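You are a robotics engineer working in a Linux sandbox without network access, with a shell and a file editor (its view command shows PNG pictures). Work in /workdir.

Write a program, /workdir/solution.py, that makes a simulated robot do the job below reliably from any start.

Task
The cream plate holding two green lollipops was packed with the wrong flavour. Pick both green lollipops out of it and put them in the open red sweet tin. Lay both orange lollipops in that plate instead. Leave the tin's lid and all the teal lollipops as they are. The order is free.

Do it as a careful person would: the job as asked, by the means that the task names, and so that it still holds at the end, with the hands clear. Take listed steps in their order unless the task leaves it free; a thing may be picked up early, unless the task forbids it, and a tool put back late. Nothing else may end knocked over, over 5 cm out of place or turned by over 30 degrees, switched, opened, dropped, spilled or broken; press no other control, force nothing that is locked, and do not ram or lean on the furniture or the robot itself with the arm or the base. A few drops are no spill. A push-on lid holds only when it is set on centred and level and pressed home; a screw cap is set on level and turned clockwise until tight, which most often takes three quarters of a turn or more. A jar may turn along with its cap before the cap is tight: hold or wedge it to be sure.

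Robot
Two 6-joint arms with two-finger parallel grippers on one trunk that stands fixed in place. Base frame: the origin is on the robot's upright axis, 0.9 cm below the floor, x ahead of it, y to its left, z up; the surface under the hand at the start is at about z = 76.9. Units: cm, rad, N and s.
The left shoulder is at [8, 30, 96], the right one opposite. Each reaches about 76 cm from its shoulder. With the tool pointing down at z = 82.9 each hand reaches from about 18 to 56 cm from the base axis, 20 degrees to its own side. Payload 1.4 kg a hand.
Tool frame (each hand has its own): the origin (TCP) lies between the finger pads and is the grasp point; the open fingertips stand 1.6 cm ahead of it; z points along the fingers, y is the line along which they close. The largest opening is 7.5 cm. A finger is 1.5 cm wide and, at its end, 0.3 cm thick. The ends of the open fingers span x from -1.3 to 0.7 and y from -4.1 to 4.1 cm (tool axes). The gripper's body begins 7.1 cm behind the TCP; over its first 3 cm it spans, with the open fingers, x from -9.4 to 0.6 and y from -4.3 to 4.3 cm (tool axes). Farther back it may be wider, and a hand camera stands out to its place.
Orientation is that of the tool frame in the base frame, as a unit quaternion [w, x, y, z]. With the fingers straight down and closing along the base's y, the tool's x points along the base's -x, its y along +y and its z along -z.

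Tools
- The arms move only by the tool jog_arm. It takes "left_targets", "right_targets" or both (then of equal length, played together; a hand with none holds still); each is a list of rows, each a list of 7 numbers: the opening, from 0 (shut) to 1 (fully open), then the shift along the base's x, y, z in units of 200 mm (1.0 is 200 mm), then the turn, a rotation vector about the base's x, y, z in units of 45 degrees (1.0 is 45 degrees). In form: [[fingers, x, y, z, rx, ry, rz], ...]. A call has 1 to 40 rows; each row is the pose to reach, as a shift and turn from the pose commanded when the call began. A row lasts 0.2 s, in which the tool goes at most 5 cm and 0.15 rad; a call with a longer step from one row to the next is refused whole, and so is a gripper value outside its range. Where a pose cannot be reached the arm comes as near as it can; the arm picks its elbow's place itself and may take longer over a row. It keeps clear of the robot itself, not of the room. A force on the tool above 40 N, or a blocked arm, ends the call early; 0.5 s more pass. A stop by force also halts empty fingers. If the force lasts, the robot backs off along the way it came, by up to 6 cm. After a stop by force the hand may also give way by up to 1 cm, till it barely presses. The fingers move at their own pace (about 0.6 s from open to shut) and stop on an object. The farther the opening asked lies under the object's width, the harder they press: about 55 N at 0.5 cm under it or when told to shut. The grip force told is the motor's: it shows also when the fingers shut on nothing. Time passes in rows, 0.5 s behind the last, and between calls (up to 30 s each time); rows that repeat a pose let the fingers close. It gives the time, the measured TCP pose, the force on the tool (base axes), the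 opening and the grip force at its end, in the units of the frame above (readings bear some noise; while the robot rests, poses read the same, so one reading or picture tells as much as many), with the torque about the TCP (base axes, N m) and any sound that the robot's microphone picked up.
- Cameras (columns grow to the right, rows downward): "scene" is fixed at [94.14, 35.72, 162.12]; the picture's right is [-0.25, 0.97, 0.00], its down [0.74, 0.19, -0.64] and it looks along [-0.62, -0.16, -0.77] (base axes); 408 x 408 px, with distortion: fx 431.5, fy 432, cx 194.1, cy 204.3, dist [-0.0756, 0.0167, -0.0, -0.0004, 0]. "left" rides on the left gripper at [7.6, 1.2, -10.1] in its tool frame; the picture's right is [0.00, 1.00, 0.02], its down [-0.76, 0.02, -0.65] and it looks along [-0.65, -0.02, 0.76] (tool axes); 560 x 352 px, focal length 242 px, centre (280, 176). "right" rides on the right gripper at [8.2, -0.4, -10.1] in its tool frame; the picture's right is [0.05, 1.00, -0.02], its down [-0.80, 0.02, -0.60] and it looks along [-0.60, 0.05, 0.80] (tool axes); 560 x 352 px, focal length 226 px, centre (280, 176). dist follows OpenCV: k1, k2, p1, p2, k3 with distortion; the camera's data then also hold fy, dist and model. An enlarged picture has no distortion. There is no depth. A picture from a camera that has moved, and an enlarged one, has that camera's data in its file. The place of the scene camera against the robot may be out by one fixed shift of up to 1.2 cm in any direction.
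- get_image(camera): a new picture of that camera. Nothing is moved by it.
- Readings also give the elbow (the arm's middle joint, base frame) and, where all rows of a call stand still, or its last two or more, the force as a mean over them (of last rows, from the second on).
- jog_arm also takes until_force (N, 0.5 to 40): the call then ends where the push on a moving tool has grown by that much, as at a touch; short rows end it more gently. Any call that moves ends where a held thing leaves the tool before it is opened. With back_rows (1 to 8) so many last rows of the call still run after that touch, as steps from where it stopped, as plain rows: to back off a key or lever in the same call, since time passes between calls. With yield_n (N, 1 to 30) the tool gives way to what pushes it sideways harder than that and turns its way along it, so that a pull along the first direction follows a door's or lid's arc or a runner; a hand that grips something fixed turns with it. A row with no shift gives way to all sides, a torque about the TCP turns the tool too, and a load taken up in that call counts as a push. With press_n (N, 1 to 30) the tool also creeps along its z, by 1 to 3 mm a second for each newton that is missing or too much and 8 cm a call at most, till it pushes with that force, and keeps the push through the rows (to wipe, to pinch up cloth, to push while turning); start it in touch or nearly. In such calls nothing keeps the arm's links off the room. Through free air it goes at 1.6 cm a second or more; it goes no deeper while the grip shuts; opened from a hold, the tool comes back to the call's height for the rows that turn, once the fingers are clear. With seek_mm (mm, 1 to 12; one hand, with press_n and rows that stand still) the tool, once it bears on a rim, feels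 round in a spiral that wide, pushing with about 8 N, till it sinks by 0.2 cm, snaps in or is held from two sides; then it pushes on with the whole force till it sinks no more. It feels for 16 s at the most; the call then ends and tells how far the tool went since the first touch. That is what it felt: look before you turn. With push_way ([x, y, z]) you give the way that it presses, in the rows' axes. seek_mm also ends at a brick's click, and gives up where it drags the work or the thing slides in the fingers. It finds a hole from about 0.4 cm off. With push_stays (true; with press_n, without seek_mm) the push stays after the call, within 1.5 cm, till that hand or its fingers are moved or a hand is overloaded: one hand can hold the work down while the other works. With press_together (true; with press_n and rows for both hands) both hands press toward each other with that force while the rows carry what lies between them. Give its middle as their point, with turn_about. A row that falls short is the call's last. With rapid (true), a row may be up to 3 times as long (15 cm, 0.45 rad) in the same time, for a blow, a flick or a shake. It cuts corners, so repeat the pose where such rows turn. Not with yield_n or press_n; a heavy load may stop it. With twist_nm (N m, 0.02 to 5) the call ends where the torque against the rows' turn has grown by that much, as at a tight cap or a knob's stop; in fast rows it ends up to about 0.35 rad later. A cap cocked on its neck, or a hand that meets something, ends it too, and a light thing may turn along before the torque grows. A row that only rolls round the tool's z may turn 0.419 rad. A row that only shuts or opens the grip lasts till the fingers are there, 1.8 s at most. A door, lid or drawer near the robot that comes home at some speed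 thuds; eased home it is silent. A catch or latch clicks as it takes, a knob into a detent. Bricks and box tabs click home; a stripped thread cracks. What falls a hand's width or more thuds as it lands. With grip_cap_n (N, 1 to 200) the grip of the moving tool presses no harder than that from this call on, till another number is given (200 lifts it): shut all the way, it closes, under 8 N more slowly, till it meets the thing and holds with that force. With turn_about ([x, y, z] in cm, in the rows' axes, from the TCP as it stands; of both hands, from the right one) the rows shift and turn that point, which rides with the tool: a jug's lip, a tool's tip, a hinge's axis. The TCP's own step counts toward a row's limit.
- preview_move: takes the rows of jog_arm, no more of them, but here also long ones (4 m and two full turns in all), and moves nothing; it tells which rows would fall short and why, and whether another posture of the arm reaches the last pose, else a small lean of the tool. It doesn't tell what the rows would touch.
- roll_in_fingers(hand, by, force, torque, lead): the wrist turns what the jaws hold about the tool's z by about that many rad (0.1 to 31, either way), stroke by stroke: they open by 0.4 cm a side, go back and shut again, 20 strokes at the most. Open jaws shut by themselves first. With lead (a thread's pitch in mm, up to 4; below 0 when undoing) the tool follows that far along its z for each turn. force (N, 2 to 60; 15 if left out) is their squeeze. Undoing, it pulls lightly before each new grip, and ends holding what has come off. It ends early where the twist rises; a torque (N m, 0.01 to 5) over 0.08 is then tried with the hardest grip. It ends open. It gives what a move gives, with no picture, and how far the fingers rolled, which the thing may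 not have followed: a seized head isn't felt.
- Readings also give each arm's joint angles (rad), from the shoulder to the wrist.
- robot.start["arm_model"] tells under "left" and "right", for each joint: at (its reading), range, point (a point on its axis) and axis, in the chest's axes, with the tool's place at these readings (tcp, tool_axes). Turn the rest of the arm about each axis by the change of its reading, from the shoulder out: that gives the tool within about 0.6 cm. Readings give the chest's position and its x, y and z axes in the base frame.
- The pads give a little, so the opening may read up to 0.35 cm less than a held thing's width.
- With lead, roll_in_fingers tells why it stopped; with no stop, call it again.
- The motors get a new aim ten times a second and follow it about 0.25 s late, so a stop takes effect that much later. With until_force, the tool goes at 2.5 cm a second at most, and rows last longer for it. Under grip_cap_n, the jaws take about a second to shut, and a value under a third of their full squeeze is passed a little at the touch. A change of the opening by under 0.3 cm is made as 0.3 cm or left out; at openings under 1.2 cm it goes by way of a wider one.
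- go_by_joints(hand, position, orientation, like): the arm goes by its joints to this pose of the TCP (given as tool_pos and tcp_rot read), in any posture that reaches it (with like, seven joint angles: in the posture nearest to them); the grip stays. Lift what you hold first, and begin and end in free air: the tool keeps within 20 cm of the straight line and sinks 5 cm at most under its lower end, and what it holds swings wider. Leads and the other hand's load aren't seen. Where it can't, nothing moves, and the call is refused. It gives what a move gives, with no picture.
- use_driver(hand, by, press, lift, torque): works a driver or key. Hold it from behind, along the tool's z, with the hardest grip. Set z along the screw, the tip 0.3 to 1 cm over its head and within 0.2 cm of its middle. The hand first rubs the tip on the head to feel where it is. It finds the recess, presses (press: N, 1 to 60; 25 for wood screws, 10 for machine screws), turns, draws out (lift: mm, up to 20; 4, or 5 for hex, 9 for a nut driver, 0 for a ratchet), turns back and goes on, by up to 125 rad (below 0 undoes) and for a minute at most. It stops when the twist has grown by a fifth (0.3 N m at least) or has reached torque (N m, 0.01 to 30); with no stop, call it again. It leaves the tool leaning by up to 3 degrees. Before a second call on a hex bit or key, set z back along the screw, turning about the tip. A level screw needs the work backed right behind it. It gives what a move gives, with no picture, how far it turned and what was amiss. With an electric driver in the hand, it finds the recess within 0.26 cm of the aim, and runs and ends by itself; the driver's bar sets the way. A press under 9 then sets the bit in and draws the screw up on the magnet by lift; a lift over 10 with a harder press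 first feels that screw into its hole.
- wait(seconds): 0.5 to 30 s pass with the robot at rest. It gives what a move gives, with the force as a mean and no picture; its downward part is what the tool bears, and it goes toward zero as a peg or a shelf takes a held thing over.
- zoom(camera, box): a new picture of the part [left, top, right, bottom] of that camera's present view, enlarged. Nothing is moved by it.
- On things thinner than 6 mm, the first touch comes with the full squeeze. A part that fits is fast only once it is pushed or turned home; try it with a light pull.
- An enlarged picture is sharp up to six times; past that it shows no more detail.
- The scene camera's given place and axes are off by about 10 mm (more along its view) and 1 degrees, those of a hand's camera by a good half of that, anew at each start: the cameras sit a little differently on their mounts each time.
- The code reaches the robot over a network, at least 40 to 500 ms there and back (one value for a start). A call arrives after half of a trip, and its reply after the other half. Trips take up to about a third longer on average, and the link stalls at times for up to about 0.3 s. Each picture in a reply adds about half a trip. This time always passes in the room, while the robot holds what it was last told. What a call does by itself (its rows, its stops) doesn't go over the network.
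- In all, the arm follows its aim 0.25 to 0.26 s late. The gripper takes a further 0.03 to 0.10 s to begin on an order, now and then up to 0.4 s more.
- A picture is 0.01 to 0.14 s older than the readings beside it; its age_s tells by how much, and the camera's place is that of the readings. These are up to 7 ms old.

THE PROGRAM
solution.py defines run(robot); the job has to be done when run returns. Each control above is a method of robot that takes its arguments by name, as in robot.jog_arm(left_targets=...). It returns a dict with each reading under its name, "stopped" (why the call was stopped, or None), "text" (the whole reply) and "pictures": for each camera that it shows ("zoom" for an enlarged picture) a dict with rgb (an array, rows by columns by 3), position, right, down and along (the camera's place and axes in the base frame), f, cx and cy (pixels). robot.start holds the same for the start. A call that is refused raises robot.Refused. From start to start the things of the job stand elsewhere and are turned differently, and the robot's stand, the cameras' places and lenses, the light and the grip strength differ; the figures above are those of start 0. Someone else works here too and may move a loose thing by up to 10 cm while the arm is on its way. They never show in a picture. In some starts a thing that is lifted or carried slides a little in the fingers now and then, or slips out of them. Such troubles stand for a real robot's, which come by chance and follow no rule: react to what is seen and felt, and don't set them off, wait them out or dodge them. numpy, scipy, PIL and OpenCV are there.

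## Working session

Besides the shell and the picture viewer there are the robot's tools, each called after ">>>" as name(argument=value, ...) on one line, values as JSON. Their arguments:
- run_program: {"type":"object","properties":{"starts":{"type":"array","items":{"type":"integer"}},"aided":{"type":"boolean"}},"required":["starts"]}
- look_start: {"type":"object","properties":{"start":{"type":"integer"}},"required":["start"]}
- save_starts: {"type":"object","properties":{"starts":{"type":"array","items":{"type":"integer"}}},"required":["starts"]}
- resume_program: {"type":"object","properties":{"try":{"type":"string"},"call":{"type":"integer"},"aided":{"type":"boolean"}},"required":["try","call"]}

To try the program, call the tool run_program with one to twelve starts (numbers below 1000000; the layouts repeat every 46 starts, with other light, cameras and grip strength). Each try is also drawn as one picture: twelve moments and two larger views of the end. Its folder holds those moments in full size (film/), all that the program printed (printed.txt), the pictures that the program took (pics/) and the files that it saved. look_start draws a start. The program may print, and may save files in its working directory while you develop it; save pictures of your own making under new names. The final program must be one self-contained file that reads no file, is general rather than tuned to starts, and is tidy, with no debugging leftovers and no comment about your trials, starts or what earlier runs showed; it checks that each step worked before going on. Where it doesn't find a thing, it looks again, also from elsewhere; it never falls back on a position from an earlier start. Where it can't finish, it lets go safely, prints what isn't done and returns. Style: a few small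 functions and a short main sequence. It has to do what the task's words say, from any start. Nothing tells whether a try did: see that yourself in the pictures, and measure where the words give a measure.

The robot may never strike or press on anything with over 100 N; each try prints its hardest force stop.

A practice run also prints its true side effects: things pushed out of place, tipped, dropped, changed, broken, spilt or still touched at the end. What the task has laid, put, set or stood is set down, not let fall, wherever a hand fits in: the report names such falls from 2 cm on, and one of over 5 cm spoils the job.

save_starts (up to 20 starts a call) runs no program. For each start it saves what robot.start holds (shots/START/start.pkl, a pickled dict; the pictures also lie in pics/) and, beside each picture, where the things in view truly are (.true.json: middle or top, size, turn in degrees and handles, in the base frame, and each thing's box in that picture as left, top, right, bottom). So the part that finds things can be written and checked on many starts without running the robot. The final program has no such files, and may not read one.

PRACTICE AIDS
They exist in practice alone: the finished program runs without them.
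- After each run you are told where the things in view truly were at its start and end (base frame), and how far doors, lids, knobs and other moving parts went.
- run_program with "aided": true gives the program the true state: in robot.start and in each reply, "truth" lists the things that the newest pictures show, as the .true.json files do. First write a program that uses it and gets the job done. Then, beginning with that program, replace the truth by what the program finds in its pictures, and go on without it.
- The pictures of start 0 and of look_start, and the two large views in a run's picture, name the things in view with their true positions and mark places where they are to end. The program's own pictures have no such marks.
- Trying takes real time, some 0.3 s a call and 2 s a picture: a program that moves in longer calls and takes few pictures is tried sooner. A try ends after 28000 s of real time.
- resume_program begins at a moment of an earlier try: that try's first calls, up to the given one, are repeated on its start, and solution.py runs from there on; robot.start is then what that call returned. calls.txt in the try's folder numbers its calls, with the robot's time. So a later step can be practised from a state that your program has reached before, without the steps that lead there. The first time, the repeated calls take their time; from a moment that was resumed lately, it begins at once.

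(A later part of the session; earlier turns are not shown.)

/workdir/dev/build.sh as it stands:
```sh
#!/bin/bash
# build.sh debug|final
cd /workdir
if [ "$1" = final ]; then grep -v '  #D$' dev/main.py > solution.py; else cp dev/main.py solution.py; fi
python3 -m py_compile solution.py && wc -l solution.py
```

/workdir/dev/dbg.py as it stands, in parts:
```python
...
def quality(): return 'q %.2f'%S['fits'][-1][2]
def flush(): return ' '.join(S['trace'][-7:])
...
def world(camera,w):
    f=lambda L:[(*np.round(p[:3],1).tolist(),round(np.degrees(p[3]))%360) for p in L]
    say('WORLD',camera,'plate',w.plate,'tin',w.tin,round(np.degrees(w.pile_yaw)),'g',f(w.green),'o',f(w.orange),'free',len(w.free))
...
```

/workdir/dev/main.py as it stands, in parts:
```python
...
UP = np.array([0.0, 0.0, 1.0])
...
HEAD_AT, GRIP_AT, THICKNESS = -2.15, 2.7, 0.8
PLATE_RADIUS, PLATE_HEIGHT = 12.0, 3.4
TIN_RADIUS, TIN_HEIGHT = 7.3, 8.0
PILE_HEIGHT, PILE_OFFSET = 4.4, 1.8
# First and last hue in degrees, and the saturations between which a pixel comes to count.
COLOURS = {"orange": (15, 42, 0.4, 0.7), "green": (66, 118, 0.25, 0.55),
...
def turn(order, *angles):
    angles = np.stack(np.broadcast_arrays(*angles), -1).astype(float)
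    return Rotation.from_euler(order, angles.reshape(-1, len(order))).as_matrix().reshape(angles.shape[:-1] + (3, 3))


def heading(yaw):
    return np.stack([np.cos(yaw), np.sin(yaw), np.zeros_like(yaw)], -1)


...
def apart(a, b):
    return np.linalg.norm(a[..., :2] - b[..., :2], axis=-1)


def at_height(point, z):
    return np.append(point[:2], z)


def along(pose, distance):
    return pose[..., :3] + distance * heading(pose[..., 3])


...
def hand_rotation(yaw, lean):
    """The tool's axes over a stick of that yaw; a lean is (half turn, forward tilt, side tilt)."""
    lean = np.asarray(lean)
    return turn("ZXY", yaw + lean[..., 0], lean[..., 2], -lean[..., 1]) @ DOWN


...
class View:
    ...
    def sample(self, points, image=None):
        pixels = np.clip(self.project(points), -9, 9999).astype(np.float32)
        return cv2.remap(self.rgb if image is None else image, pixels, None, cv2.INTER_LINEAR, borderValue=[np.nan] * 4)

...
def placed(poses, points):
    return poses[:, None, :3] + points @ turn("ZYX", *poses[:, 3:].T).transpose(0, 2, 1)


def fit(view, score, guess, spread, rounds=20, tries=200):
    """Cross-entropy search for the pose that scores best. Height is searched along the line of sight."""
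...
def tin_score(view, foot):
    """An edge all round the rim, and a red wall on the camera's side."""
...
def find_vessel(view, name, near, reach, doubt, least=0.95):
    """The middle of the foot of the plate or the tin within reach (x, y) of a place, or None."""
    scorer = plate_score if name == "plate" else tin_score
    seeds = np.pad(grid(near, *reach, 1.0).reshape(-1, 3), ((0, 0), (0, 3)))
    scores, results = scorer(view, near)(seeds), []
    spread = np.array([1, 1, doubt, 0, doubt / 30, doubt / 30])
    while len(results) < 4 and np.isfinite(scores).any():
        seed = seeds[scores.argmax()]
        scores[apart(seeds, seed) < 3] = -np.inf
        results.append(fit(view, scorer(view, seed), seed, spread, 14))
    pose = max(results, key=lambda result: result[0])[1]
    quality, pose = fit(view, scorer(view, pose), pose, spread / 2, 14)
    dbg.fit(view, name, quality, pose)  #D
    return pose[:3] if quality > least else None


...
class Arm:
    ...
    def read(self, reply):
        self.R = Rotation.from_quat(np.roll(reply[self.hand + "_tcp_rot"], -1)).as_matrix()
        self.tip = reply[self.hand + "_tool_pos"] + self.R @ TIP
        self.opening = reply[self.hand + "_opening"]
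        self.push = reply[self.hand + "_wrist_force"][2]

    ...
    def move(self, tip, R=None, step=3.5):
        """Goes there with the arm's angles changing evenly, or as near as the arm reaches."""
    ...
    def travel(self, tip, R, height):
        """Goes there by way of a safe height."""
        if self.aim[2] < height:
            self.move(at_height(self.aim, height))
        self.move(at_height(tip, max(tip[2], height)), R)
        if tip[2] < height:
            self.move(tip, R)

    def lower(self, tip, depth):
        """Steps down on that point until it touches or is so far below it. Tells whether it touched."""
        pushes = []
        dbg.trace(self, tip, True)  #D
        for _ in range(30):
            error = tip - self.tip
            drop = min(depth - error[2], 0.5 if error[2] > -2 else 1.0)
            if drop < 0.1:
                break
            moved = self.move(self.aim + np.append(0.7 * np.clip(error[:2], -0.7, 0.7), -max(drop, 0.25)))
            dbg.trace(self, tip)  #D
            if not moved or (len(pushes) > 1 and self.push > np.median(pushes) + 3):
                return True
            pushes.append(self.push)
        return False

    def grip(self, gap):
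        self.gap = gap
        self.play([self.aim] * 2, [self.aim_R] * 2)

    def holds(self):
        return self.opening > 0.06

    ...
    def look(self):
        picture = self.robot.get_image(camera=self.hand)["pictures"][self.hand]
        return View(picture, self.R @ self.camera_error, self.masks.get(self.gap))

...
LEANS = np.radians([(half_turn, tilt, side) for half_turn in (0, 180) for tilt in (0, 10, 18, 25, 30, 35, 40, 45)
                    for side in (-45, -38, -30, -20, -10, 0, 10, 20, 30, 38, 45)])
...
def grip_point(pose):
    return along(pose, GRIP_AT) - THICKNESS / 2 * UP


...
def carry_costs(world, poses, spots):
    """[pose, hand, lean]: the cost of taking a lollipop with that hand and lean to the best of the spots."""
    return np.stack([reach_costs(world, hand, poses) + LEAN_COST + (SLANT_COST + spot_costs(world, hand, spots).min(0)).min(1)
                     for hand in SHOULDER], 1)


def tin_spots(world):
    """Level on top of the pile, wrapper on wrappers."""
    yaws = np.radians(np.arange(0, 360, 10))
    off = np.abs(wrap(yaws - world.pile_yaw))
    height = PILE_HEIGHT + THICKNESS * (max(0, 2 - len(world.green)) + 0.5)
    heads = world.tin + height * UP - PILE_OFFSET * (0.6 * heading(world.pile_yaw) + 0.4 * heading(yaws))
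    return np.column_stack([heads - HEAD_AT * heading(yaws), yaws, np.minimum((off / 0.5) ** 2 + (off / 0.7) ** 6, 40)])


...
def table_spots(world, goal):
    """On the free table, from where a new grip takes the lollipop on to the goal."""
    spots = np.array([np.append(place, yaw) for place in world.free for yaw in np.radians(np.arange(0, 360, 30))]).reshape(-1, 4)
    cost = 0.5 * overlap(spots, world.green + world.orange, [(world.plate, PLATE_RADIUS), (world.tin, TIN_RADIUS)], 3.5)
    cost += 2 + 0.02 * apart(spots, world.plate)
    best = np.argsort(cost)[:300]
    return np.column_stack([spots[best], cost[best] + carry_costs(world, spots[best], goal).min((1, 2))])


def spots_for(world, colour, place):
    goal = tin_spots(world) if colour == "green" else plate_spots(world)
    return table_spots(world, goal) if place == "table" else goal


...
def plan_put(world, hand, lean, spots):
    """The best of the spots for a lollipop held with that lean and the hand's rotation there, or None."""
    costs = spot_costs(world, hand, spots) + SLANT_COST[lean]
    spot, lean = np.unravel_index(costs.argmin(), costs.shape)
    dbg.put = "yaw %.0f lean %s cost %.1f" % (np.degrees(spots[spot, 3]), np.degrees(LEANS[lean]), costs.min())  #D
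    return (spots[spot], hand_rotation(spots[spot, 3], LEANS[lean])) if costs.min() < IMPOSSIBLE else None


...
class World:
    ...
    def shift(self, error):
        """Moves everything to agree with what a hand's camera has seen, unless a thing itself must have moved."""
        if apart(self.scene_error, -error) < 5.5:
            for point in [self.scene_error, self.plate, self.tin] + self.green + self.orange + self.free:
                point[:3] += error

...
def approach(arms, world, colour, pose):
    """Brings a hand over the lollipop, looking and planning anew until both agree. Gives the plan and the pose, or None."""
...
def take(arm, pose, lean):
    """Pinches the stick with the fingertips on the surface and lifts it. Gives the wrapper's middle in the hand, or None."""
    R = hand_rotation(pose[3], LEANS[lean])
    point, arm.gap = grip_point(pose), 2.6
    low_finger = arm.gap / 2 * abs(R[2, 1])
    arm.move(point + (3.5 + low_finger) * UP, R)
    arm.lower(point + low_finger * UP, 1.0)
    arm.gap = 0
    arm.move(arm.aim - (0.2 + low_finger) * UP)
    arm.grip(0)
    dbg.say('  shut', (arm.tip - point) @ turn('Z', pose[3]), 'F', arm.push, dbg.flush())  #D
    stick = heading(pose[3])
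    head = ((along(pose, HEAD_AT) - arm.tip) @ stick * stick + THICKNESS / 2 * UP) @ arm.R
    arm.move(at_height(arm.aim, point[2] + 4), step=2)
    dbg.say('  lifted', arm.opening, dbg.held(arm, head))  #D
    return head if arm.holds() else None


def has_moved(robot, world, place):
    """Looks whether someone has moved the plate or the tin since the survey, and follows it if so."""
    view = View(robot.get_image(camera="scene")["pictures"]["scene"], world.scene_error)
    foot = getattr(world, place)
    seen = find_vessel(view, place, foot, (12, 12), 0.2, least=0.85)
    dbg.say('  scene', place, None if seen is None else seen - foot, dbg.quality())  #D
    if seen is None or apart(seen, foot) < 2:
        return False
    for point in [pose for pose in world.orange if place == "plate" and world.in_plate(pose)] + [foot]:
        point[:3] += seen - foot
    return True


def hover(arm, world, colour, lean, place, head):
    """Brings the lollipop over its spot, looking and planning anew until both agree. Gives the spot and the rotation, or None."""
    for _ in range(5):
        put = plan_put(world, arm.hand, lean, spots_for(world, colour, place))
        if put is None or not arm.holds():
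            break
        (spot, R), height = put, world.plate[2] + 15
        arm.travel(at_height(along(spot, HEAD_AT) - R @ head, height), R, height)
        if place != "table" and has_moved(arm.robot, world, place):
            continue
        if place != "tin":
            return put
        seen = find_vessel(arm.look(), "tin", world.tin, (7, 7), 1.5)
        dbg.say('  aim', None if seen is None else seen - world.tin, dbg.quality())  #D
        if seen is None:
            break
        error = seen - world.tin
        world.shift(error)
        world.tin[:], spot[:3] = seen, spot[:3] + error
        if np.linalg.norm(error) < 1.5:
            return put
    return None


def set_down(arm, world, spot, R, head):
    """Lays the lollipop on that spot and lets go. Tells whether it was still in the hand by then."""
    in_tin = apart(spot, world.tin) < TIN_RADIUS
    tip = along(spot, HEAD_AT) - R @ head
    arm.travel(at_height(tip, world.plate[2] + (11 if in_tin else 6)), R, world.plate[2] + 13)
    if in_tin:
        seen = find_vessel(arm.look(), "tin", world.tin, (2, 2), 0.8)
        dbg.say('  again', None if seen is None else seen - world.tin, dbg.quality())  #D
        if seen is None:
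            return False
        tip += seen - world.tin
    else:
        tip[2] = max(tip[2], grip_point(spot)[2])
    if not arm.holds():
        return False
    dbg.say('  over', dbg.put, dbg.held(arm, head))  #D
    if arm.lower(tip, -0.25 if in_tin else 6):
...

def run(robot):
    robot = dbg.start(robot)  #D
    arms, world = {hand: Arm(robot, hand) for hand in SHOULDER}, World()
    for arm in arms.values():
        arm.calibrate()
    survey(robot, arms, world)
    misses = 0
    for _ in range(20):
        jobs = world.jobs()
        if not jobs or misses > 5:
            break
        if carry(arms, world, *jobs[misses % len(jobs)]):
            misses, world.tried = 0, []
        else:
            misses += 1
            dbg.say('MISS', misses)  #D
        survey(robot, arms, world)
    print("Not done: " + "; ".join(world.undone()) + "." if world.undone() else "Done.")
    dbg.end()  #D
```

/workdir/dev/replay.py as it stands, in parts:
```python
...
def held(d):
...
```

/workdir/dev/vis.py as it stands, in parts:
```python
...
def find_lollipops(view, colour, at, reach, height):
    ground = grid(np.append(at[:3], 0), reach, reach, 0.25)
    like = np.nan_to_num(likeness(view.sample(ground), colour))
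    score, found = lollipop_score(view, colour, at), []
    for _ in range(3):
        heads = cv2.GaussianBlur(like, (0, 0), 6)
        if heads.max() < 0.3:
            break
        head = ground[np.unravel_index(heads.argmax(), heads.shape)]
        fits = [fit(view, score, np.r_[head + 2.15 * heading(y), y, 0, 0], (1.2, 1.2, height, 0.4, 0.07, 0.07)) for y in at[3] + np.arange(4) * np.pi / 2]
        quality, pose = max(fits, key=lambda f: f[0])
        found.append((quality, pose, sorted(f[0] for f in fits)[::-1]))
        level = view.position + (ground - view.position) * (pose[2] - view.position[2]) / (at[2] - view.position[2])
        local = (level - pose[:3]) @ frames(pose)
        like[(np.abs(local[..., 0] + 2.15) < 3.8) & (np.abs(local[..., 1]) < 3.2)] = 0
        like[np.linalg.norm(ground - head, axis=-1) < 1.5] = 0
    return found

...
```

```bash
cd /workdir/dev; cat > t14.py <<'E'
from replay import *
def stick_out(view,tip,R,lean):
    stick,_,up=(R@M.hand_rotation(0,lean).T).T
    points=tip+0.3*up+np.linspace(1.4,2.1,8)[:,None,None]*stick+np.linspace(-0.7,0.7,21)[:,None]*R[:,1]
    rgb=view.sample(points); light=np.log(rgb.min(-1)+0.08)
    ridge=np.nan_to_num(np.tanh((light[:,5:-5]-np.maximum(light[:,:-10],light[:,10:]))/0.2))
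    pale=np.nan_to_num(rgb.min(-1)/rgb.max(-1))[:,5:-5]
    return np.median(ridge,0).max(),np.percentile(pale,25,axis=0).max()
for d in sys.argv[1:]:
    line=''
    for kind,colour,lean,tilt,(f,t,hand,view,tip,R) in held(d):
        if lean[0]==0 or colour!='green': continue
        if kind=='lifted': line+='\n%s %s %s'%(d[-2:],f.split('/')[-1][:3],np.degrees(lean[1:]).round())
        if kind!='over': line+=' | %s %.2f %.2f'%((kind[:2],)+stick_out(view,tip,R,lean))+('' if tilt is None else ' T%d'%tilt)
    print(line,end='')
E
python3 t14.py ../runs/012_start* ../runs/011_start{14,34}
```

```text
19 104 [10.  0.] | li 0.99 0.93 T2 | ai 1.00 0.94 | ag 1.00 0.98 | do 0.98 0.96 T3
19 276 [10.  0.] | li 0.96 0.94 T3 | ai 1.00 0.93 | ag 1.00 0.93 | do 1.00 0.95 T1
22 112 [18. 10.] | li 1.00 0.76 T1 | ag 1.00 0.79 | do 0.02 0.20 T26
22 217 [ 0. 10.] | li 1.00 0.76 T3 | ai 0.99 0.74 | ag 1.00 0.75 | do 1.00 0.81 T5
30 267 [10.  0.] | li 1.00 0.92 T2 | ai 1.00 0.94 | ai 1.00 0.96 | ag 1.00 0.93 | do 0.28 0.27 T12
30 412 [ 0. 38.] | li 0.96 0.92 T5 | ag 1.00 0.89 | do -0.01 0.35 T15
t6 093 [10.  0.] | li 1.00 0.96 T1 | ai 1.00 0.96 | ag 1.00 0.97 | do 1.00 0.97 T1
t6 191 [0. 0.] | li 1.00 0.96 T0 | ai 1.00 0.97 | do 1.00 0.95 T1
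t6 289 [0. 0.] | li 1.00 0.96 T1 | ai 1.00 0.97 | do 1.00 0.95 T1
t6 383 [0. 0.] | li 1.00 0.96 T1 | ai 1.00 0.98 | do 1.00 0.95 T1
t6 427 [18.  0.] | li 1.00 0.98 T2 | ai 1.00 0.97 | ag 1.00 0.97 | do 0.56 0.69 T2
t7 141 [18. 20.] | li 1.00 0.99 T7 | ai 1.00 0.95 | ai 1.00 0.96 | ag 1.00 0.99 | do 0.08 0.31 T12
t7 198 [10.  0.] | li 1.00 0.96 T4 | ai 1.00 0.96 | do 1.00 0.96 T1
t7 302 [10. 20.] | li 1.00 0.96 T3 | ai 1.00 0.96 | ai 1.00 0.97 | ag 0.94 0.98 | do 1.00 0.95 T3
t9 148 [10.  0.] | li 1.00 0.97 T2 | ai 1.00 0.97 | ag 1.00 0.96 | do 1.00 0.96 T1
t9 245 [10.  0.] | li 1.00 0.98 T2 | ai 0.98 0.54 | ag 0.94 0.19 | do 1.00 0.70 T16
14 048 [ 18. -10.] | li 0.07 0.83 T4 | ai 1.00 0.93 | ag 1.00 0.92 | do 0.07 0.21 T4
14 101 [18. 10.] | li 0.77 0.85 T4 | ai 0.94 0.84 | ag 1.00 0.87 | do 0.01 0.18 T9
34 101 [0. 0.] | li 1.00 0.96 T6 | ai 1.00 0.93 | ag 1.00 0.94 | do 0.95 0.93 T8
34 200 [0. 0.] | li 1.00 0.95 T8 | ai 0.96 0.87 | ag 0.91 0.89 | do 0.97 0.94 T7/workdir/dev/t14.py:7: RuntimeWarning: invalid value encountered in divide
  pale=np.nan_to_num(rgb.min(-1)/rgb.max(-1))[:,5:-5]
```

```bash
cd /workdir/dev; cat > t16.py <<'E'
from replay import *
E=[]
for d in sys.argv[1:]:
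    lines=[l for l in open(d+'/log.txt') if ' over ' in l and 'in tin' in l]; k=0
    for kind,colour,lean,tilt,(f,t,hand,view,tip,R) in held(d):
        if kind!='again': continue
        l=[l for l in lines if abs(float(l.split()[0])-t)<1.6][0]; tr=np.array(l.split('in tin [')[1].strip(' ]\n').split(),float)
        if int(re.search(r'tilt (\d+)',l).group(1))>30: continue
        level=R@M.hand_rotation(0,lean).T; head=tip-4.85*level[:,0]+0.4*level[:,2]
        g=np.r_[head-tr,0,0,0]; out=[]
        for sp in (np.array([1,1,1,0,.03,.03]),np.array([1,1,1,0,.1,.1])):
            q,p=M.fit(view,M.tin_score(view,g),g,sp,20); q,p=M.fit(view,M.tin_score(view,p),p,sp/2,20)
            A=M.turn('ZYX',*p[3:]); out+=[tr-(head-p[:3]),tr-(head-(p[:3]+8*A[:,2]-8*M.UP)),tr-(head-p[:3])@A]
        away=-level[:,0]; Z=M.turn('Z',np.arctan2(away[1],away[0])); out=np.array(out)@Z; E.append(out)
        print(d[-2:],np.degrees(lean[1:]).round(),'foot',out[0],'rim',out[1],'| free rim',out[4],'own',out[5],np.degrees(p[4:]).round())
E=np.array(E); print(E.mean(0)); print(E.std(0))
E
python3 t16.py ../runs/012_start* ../runs/011_start{14,34} 2>&1 | cut -c1-170
```

```text
19 [10.  0.] foot [ 0.21  0.22 -0.18] rim [-0.13  0.2  -0.19] | free rim [-0.2   0.12 -0.18] own [-0.4   0.07 -0.04] [-3. -1.]
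19 [10.  0.] foot [ 0.53  0.42 -0.31] rim [ 0.21  0.28 -0.32] | free rim [ 0.04  0.08 -0.16] own [-0.16 -0.1  -0.04] [-4.  1.]
22 [18. 10.] foot [ 0.77  0.72 -0.62] rim [ 0.78  0.26 -0.63] | free rim [ 0.77  0.18 -0.62] own [ 0.78 -0.11 -0.57] [-2.  3.]
22 [ 0. 10.] foot [ 0.22  0.49 -0.39] rim [ 0.1   0.07 -0.4 ] | free rim [ 0.08  0.04 -0.37] own [-0.01 -0.23 -0.26] [-3.  3.]
30 [10.  0.] foot [ 0.29  0.11 -0.68] rim [ 0.37  0.18 -0.68] | free rim [ 0.37  0.18 -0.69] own [ 0.4   0.21 -0.7 ] [ 1. -1.]
30 [ 0. 38.] foot [-0.21  0.08 -0.96] rim [ 0.09  0.11 -0.96] | free rim [ 0.09  0.11 -0.96] own [ 0.21  0.12 -1.  ] [2. 1.]
t6 [10.  0.] foot [ 0.82 -0.06 -0.79] rim [ 0.7  -0.13 -0.79] | free rim [ 0.7  -0.13 -0.79] own [ 0.64 -0.17 -0.77] [-1.  1.]
t6 [18.  0.] foot [ 0.91 -0.26 -0.72] rim [ 0.86 -0.25 -0.72] | free rim [ 0.77 -0.29 -0.51] own [ 0.7  -0.19 -0.46] [-1. -1.]
t7 [18. 20.] foot [ 0.45  0.33 -0.63] rim [ 0.14  0.1  -0.64] | free rim [ 0.24  0.19 -0.85] own [ 0.1  -0.02 -0.74] [-3.  3.]
t7 [10. 20.] foot [ 0.47 -0.34 -0.89] rim [ 0.17 -0.11 -0.9 ] | free rim [ 0.12 -0.17 -0.66] own [-0.02 -0.02 -0.5 ] [-3. -4.]
t9 [10.  0.] foot [ 0.68 -0.31 -0.62] rim [ 0.42 -0.26 -0.63] | free rim [ 0.37 -0.27 -0.43] own [ 0.24 -0.17 -0.34] [-2. -2.]
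14 [ 18. -10.] foot [ 0.4 -0.5 -0.5] rim [ 0.2  -0.19 -0.51] | free rim [ 0.2  -0.19 -0.52] own [ 0.08 -0.01 -0.42] [-1. -2.]
14 [18. 10.] foot [ 0.65  0.35 -0.69] rim [ 0.64  0.16 -0.69] | free rim [ 0.64  0.16 -0.69] own [ 0.63  0.09 -0.68] [-0.  1.]
34 [0. 0.] foot [ 0.23 -0.27 -0.13] rim [ 0.13  0.03 -0.13] | free rim [0.11 0.03 0.01] own [0.07 0.29 0.06] [-1. -3.]
34 [0. 0.] foot [ 0.32 -0.23  0.32] rim [ 0.2  -0.34  0.32] | free rim [ 0.2  -0.34  0.31] own [ 0.12 -0.42  0.36] [-1.  1.]
[[ 0.45  0.05 -0.52]
 [ 0.32  0.01 -0.53]
 [ 0.26 -0.02 -0.47]
 [ 0.45  0.02 -0.46]
 [ 0.3  -0.02 -0.47]
 [ 0.23 -0.04 -0.41]]
[[0.28 0.35 0.32]
 [0.28 0.2  0.32]
 [0.32 0.19 0.34]
 [0.28 0.44 0.34]
 [0.29 0.19 0.34]
 [0.33 0.18 0.35]]
```

```bash
cd /workdir; cat > /tmp/edit.py <<'E'
s=open('/workdir/dev/main.py').read()
def rep(a,b,n=1):
    global s
    assert s.count(a)==n,(a,s.count(a))
    s=s.replace(a,b)
rep('''    """The middle of the foot of the plate or the tin within reach (x, y) of a place, or None."""
    scorer = plate_score if name == "plate" else tin_score
''','''    """The point on the table under the middle of the plate's or the tin's rim, within reach (x, y) of a place, or None."""
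    scorer, height = (plate_score, PLATE_HEIGHT) if name == "plate" else (tin_score, TIN_HEIGHT)
''')
rep("    return pose[:3] if quality > least else None","    return placed(pose[None], height * UP[None])[0, 0] - height * UP if quality > least else None")
rep("PILE_HEIGHT, PILE_OFFSET = 4.4, 1.8","PILE_HEIGHT, PILE_OFFSET = 4.4, 1.8\nCARRY_HEIGHT = 16.0")
rep("- PILE_OFFSET * (0.6 * heading(world.pile_yaw) + 0.4 * heading(yaws))","- PILE_OFFSET * 0.4 * (heading(world.pile_yaw) + heading(yaws))")
rep('''        if self.aim[2] < height:
            self.move(at_height(self.aim, height))
''','''        for _ in range(3):
            if self.aim[2] < height - 0.5:
                self.move(at_height(self.aim, height))
''')
rep('''            if not moved or (len(pushes) > 1 and self.push > np.median(pushes) + 3):
                return True
''','''            stuck = tip[2] - error[2] - self.tip[2] < 0.3
            if not moved or (len(pushes) > 1 and self.push > np.median(pushes) + (3 if stuck else 6)):
                return True
''')
rep("    cost += 2 + 0.02 * apart(spots, world.plate)\n    best = np.argsort(cost)[:300]\n    return np.column_stack([spots[best], cost[best] + carry_costs(world, spots[best], goal).min((1, 2))])",
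    "    cost += 2 + 0.02 * apart(spots, world.plate)\n    best = np.argsort(cost)[:300]\n    onward = carry_costs(world, spots[best] + (1.5, 0, 0, 0), goal).min((1, 2))\n    return np.column_stack([spots[best], cost[best] + onward])")
rep('''    point, arm.gap = grip_point(pose), 2.6
    low_finger = arm.gap / 2 * abs(R[2, 1])
    arm.move(point + (3.5 + low_finger) * UP, R)
    arm.lower(point + low_finger * UP, 1.0)
    arm.gap = 0
    arm.move(arm.aim - (0.2 + low_finger) * UP)
''','''    point, arm.gap = grip_point(pose) + at_height(0.9 * R[2, 1] * R[:, 1], 0), 2.4
    low_finger = arm.gap / 2 * abs(R[2, 1])
    arm.move(point + (3.5 + low_finger) * UP, R)
    arm.lower(point + low_finger * UP, 2.0)
    arm.gap = 0
    arm.move(arm.aim + (0.15 - low_finger) * UP)
''')
rep('''def has_moved(''','''def droops(arm, view, lean):
    """Whether the wrapper has swung down in the fingers, which turns the stick's pale end out of its place."""
    stick, _, up = (arm.R @ hand_rotation(0, LEANS[lean]).T).T
    rgb = view.sample(arm.tip + 0.3 * up + np.linspace(1.4, 2.1, 8)[:, None, None] * stick
                      + np.linspace(-0.35, 0.35, 11)[:, None] * arm.R[:, 1])
    paleness = np.nan_to_num(rgb.min(-1) / (rgb.max(-1) + 1e-3), nan=1)
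    dbg.say('  pale %.2f' % np.percentile(paleness, 25, axis=0).max())  #D
    return np.percentile(paleness, 25, axis=0).max() < 0.55


def has_moved(''')
a=s.index("def hover("); b=s.index("def run(robot)")
s=s[:a]+'''def hover(arm, world, colour, lean, place, head):
    """Brings the lollipop over its spot, looking and planning anew until both agree. Gives the spot and the rotation, or None."""
    height = CARRY_HEIGHT
    for _ in range(6):
        put = plan_put(world, arm.hand, lean, spots_for(world, colour, place))
        if put is None or not arm.holds():
            break
        spot, R = put
        over = at_height(along(spot, HEAD_AT) - R @ head, world.plate[2] + height)
        arm.travel(over, R, over[2])
        if place != "table" and height == CARRY_HEIGHT and has_moved(arm.robot, world, place):
            continue
        if place != "tin":
            return put
        view = arm.look()
        seen = find_vessel(view, "tin", world.tin, (6, 6), 1.2, least=0.72)
        dbg.say('  aim', height, None if seen is None else seen - world.tin, dbg.quality())  #D
        if seen is None or droops(arm, view, lean):
            break
        error = seen - world.tin
        world.shift(error)
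        world.tin[:], spot[:3] = seen, spot[:3] + error
        if np.linalg.norm(error) < 1.5:
            if height < CARRY_HEIGHT:
                return put
            height = TIN_HEIGHT + 3.5
    return None


def set_down(arm, world, spot, R, head):
    """Lays the lollipop on that spot and lets go. Tells whether it was still in the hand by then."""
    tip, in_tin = along(spot, HEAD_AT) - R @ head, apart(spot, world.tin) < TIN_RADIUS
    if not in_tin:
        tip[2] = max(tip[2], grip_point(spot)[2])
        arm.travel(at_height(tip, world.plate[2] + 6), R, world.plate[2] + CARRY_HEIGHT)
    if not arm.holds():
        return False
    dbg.say('  over', dbg.put, dbg.held(arm, head))  #D
    if arm.lower(tip, -0.45 if in_tin else 6):
        arm.move(arm.aim + 0.5 * UP)
    dbg.say('  down', arm.tip - tip, arm.opening, dbg.flush(), dbg.held(arm, head))  #D
    held = arm.holds()
    arm.grip(1.6)
    arm.move(at_height(arm.aim, world.plate[2] + 12), step=2)
    return held


def carry(arms, world, colour, pose):
    """Takes one lollipop to where it belongs, or to the table for a better grip, or else back. Tells whether that worked."""
    plan, pose = approach(arms, world, colour, pose)
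    if plan is None:
        return False
    hand, lean, place = plan
    world.tried.append((hand, lean))
    arm = arms[hand]
    head = None if pose is None else take(arm, pose, lean)
    if head is None:
        return False
    put = hover(arm, world, colour, lean, place, head)
    if put is None and arm.holds():
        set_down(arm, world, pose, hand_rotation(pose[3], LEANS[lean]), head)
        return False
    done = put is not None and set_down(arm, world, *put, head)
    world.tinned += colour == "green" and apart(arm.tip, world.tin) < TIN_RADIUS
    return done


'''+s[b:]
open('/workdir/dev/main.py','w').write(s)
E
python3 /tmp/edit.py; dev/build.sh debug
```

```text
810 solution.py
```

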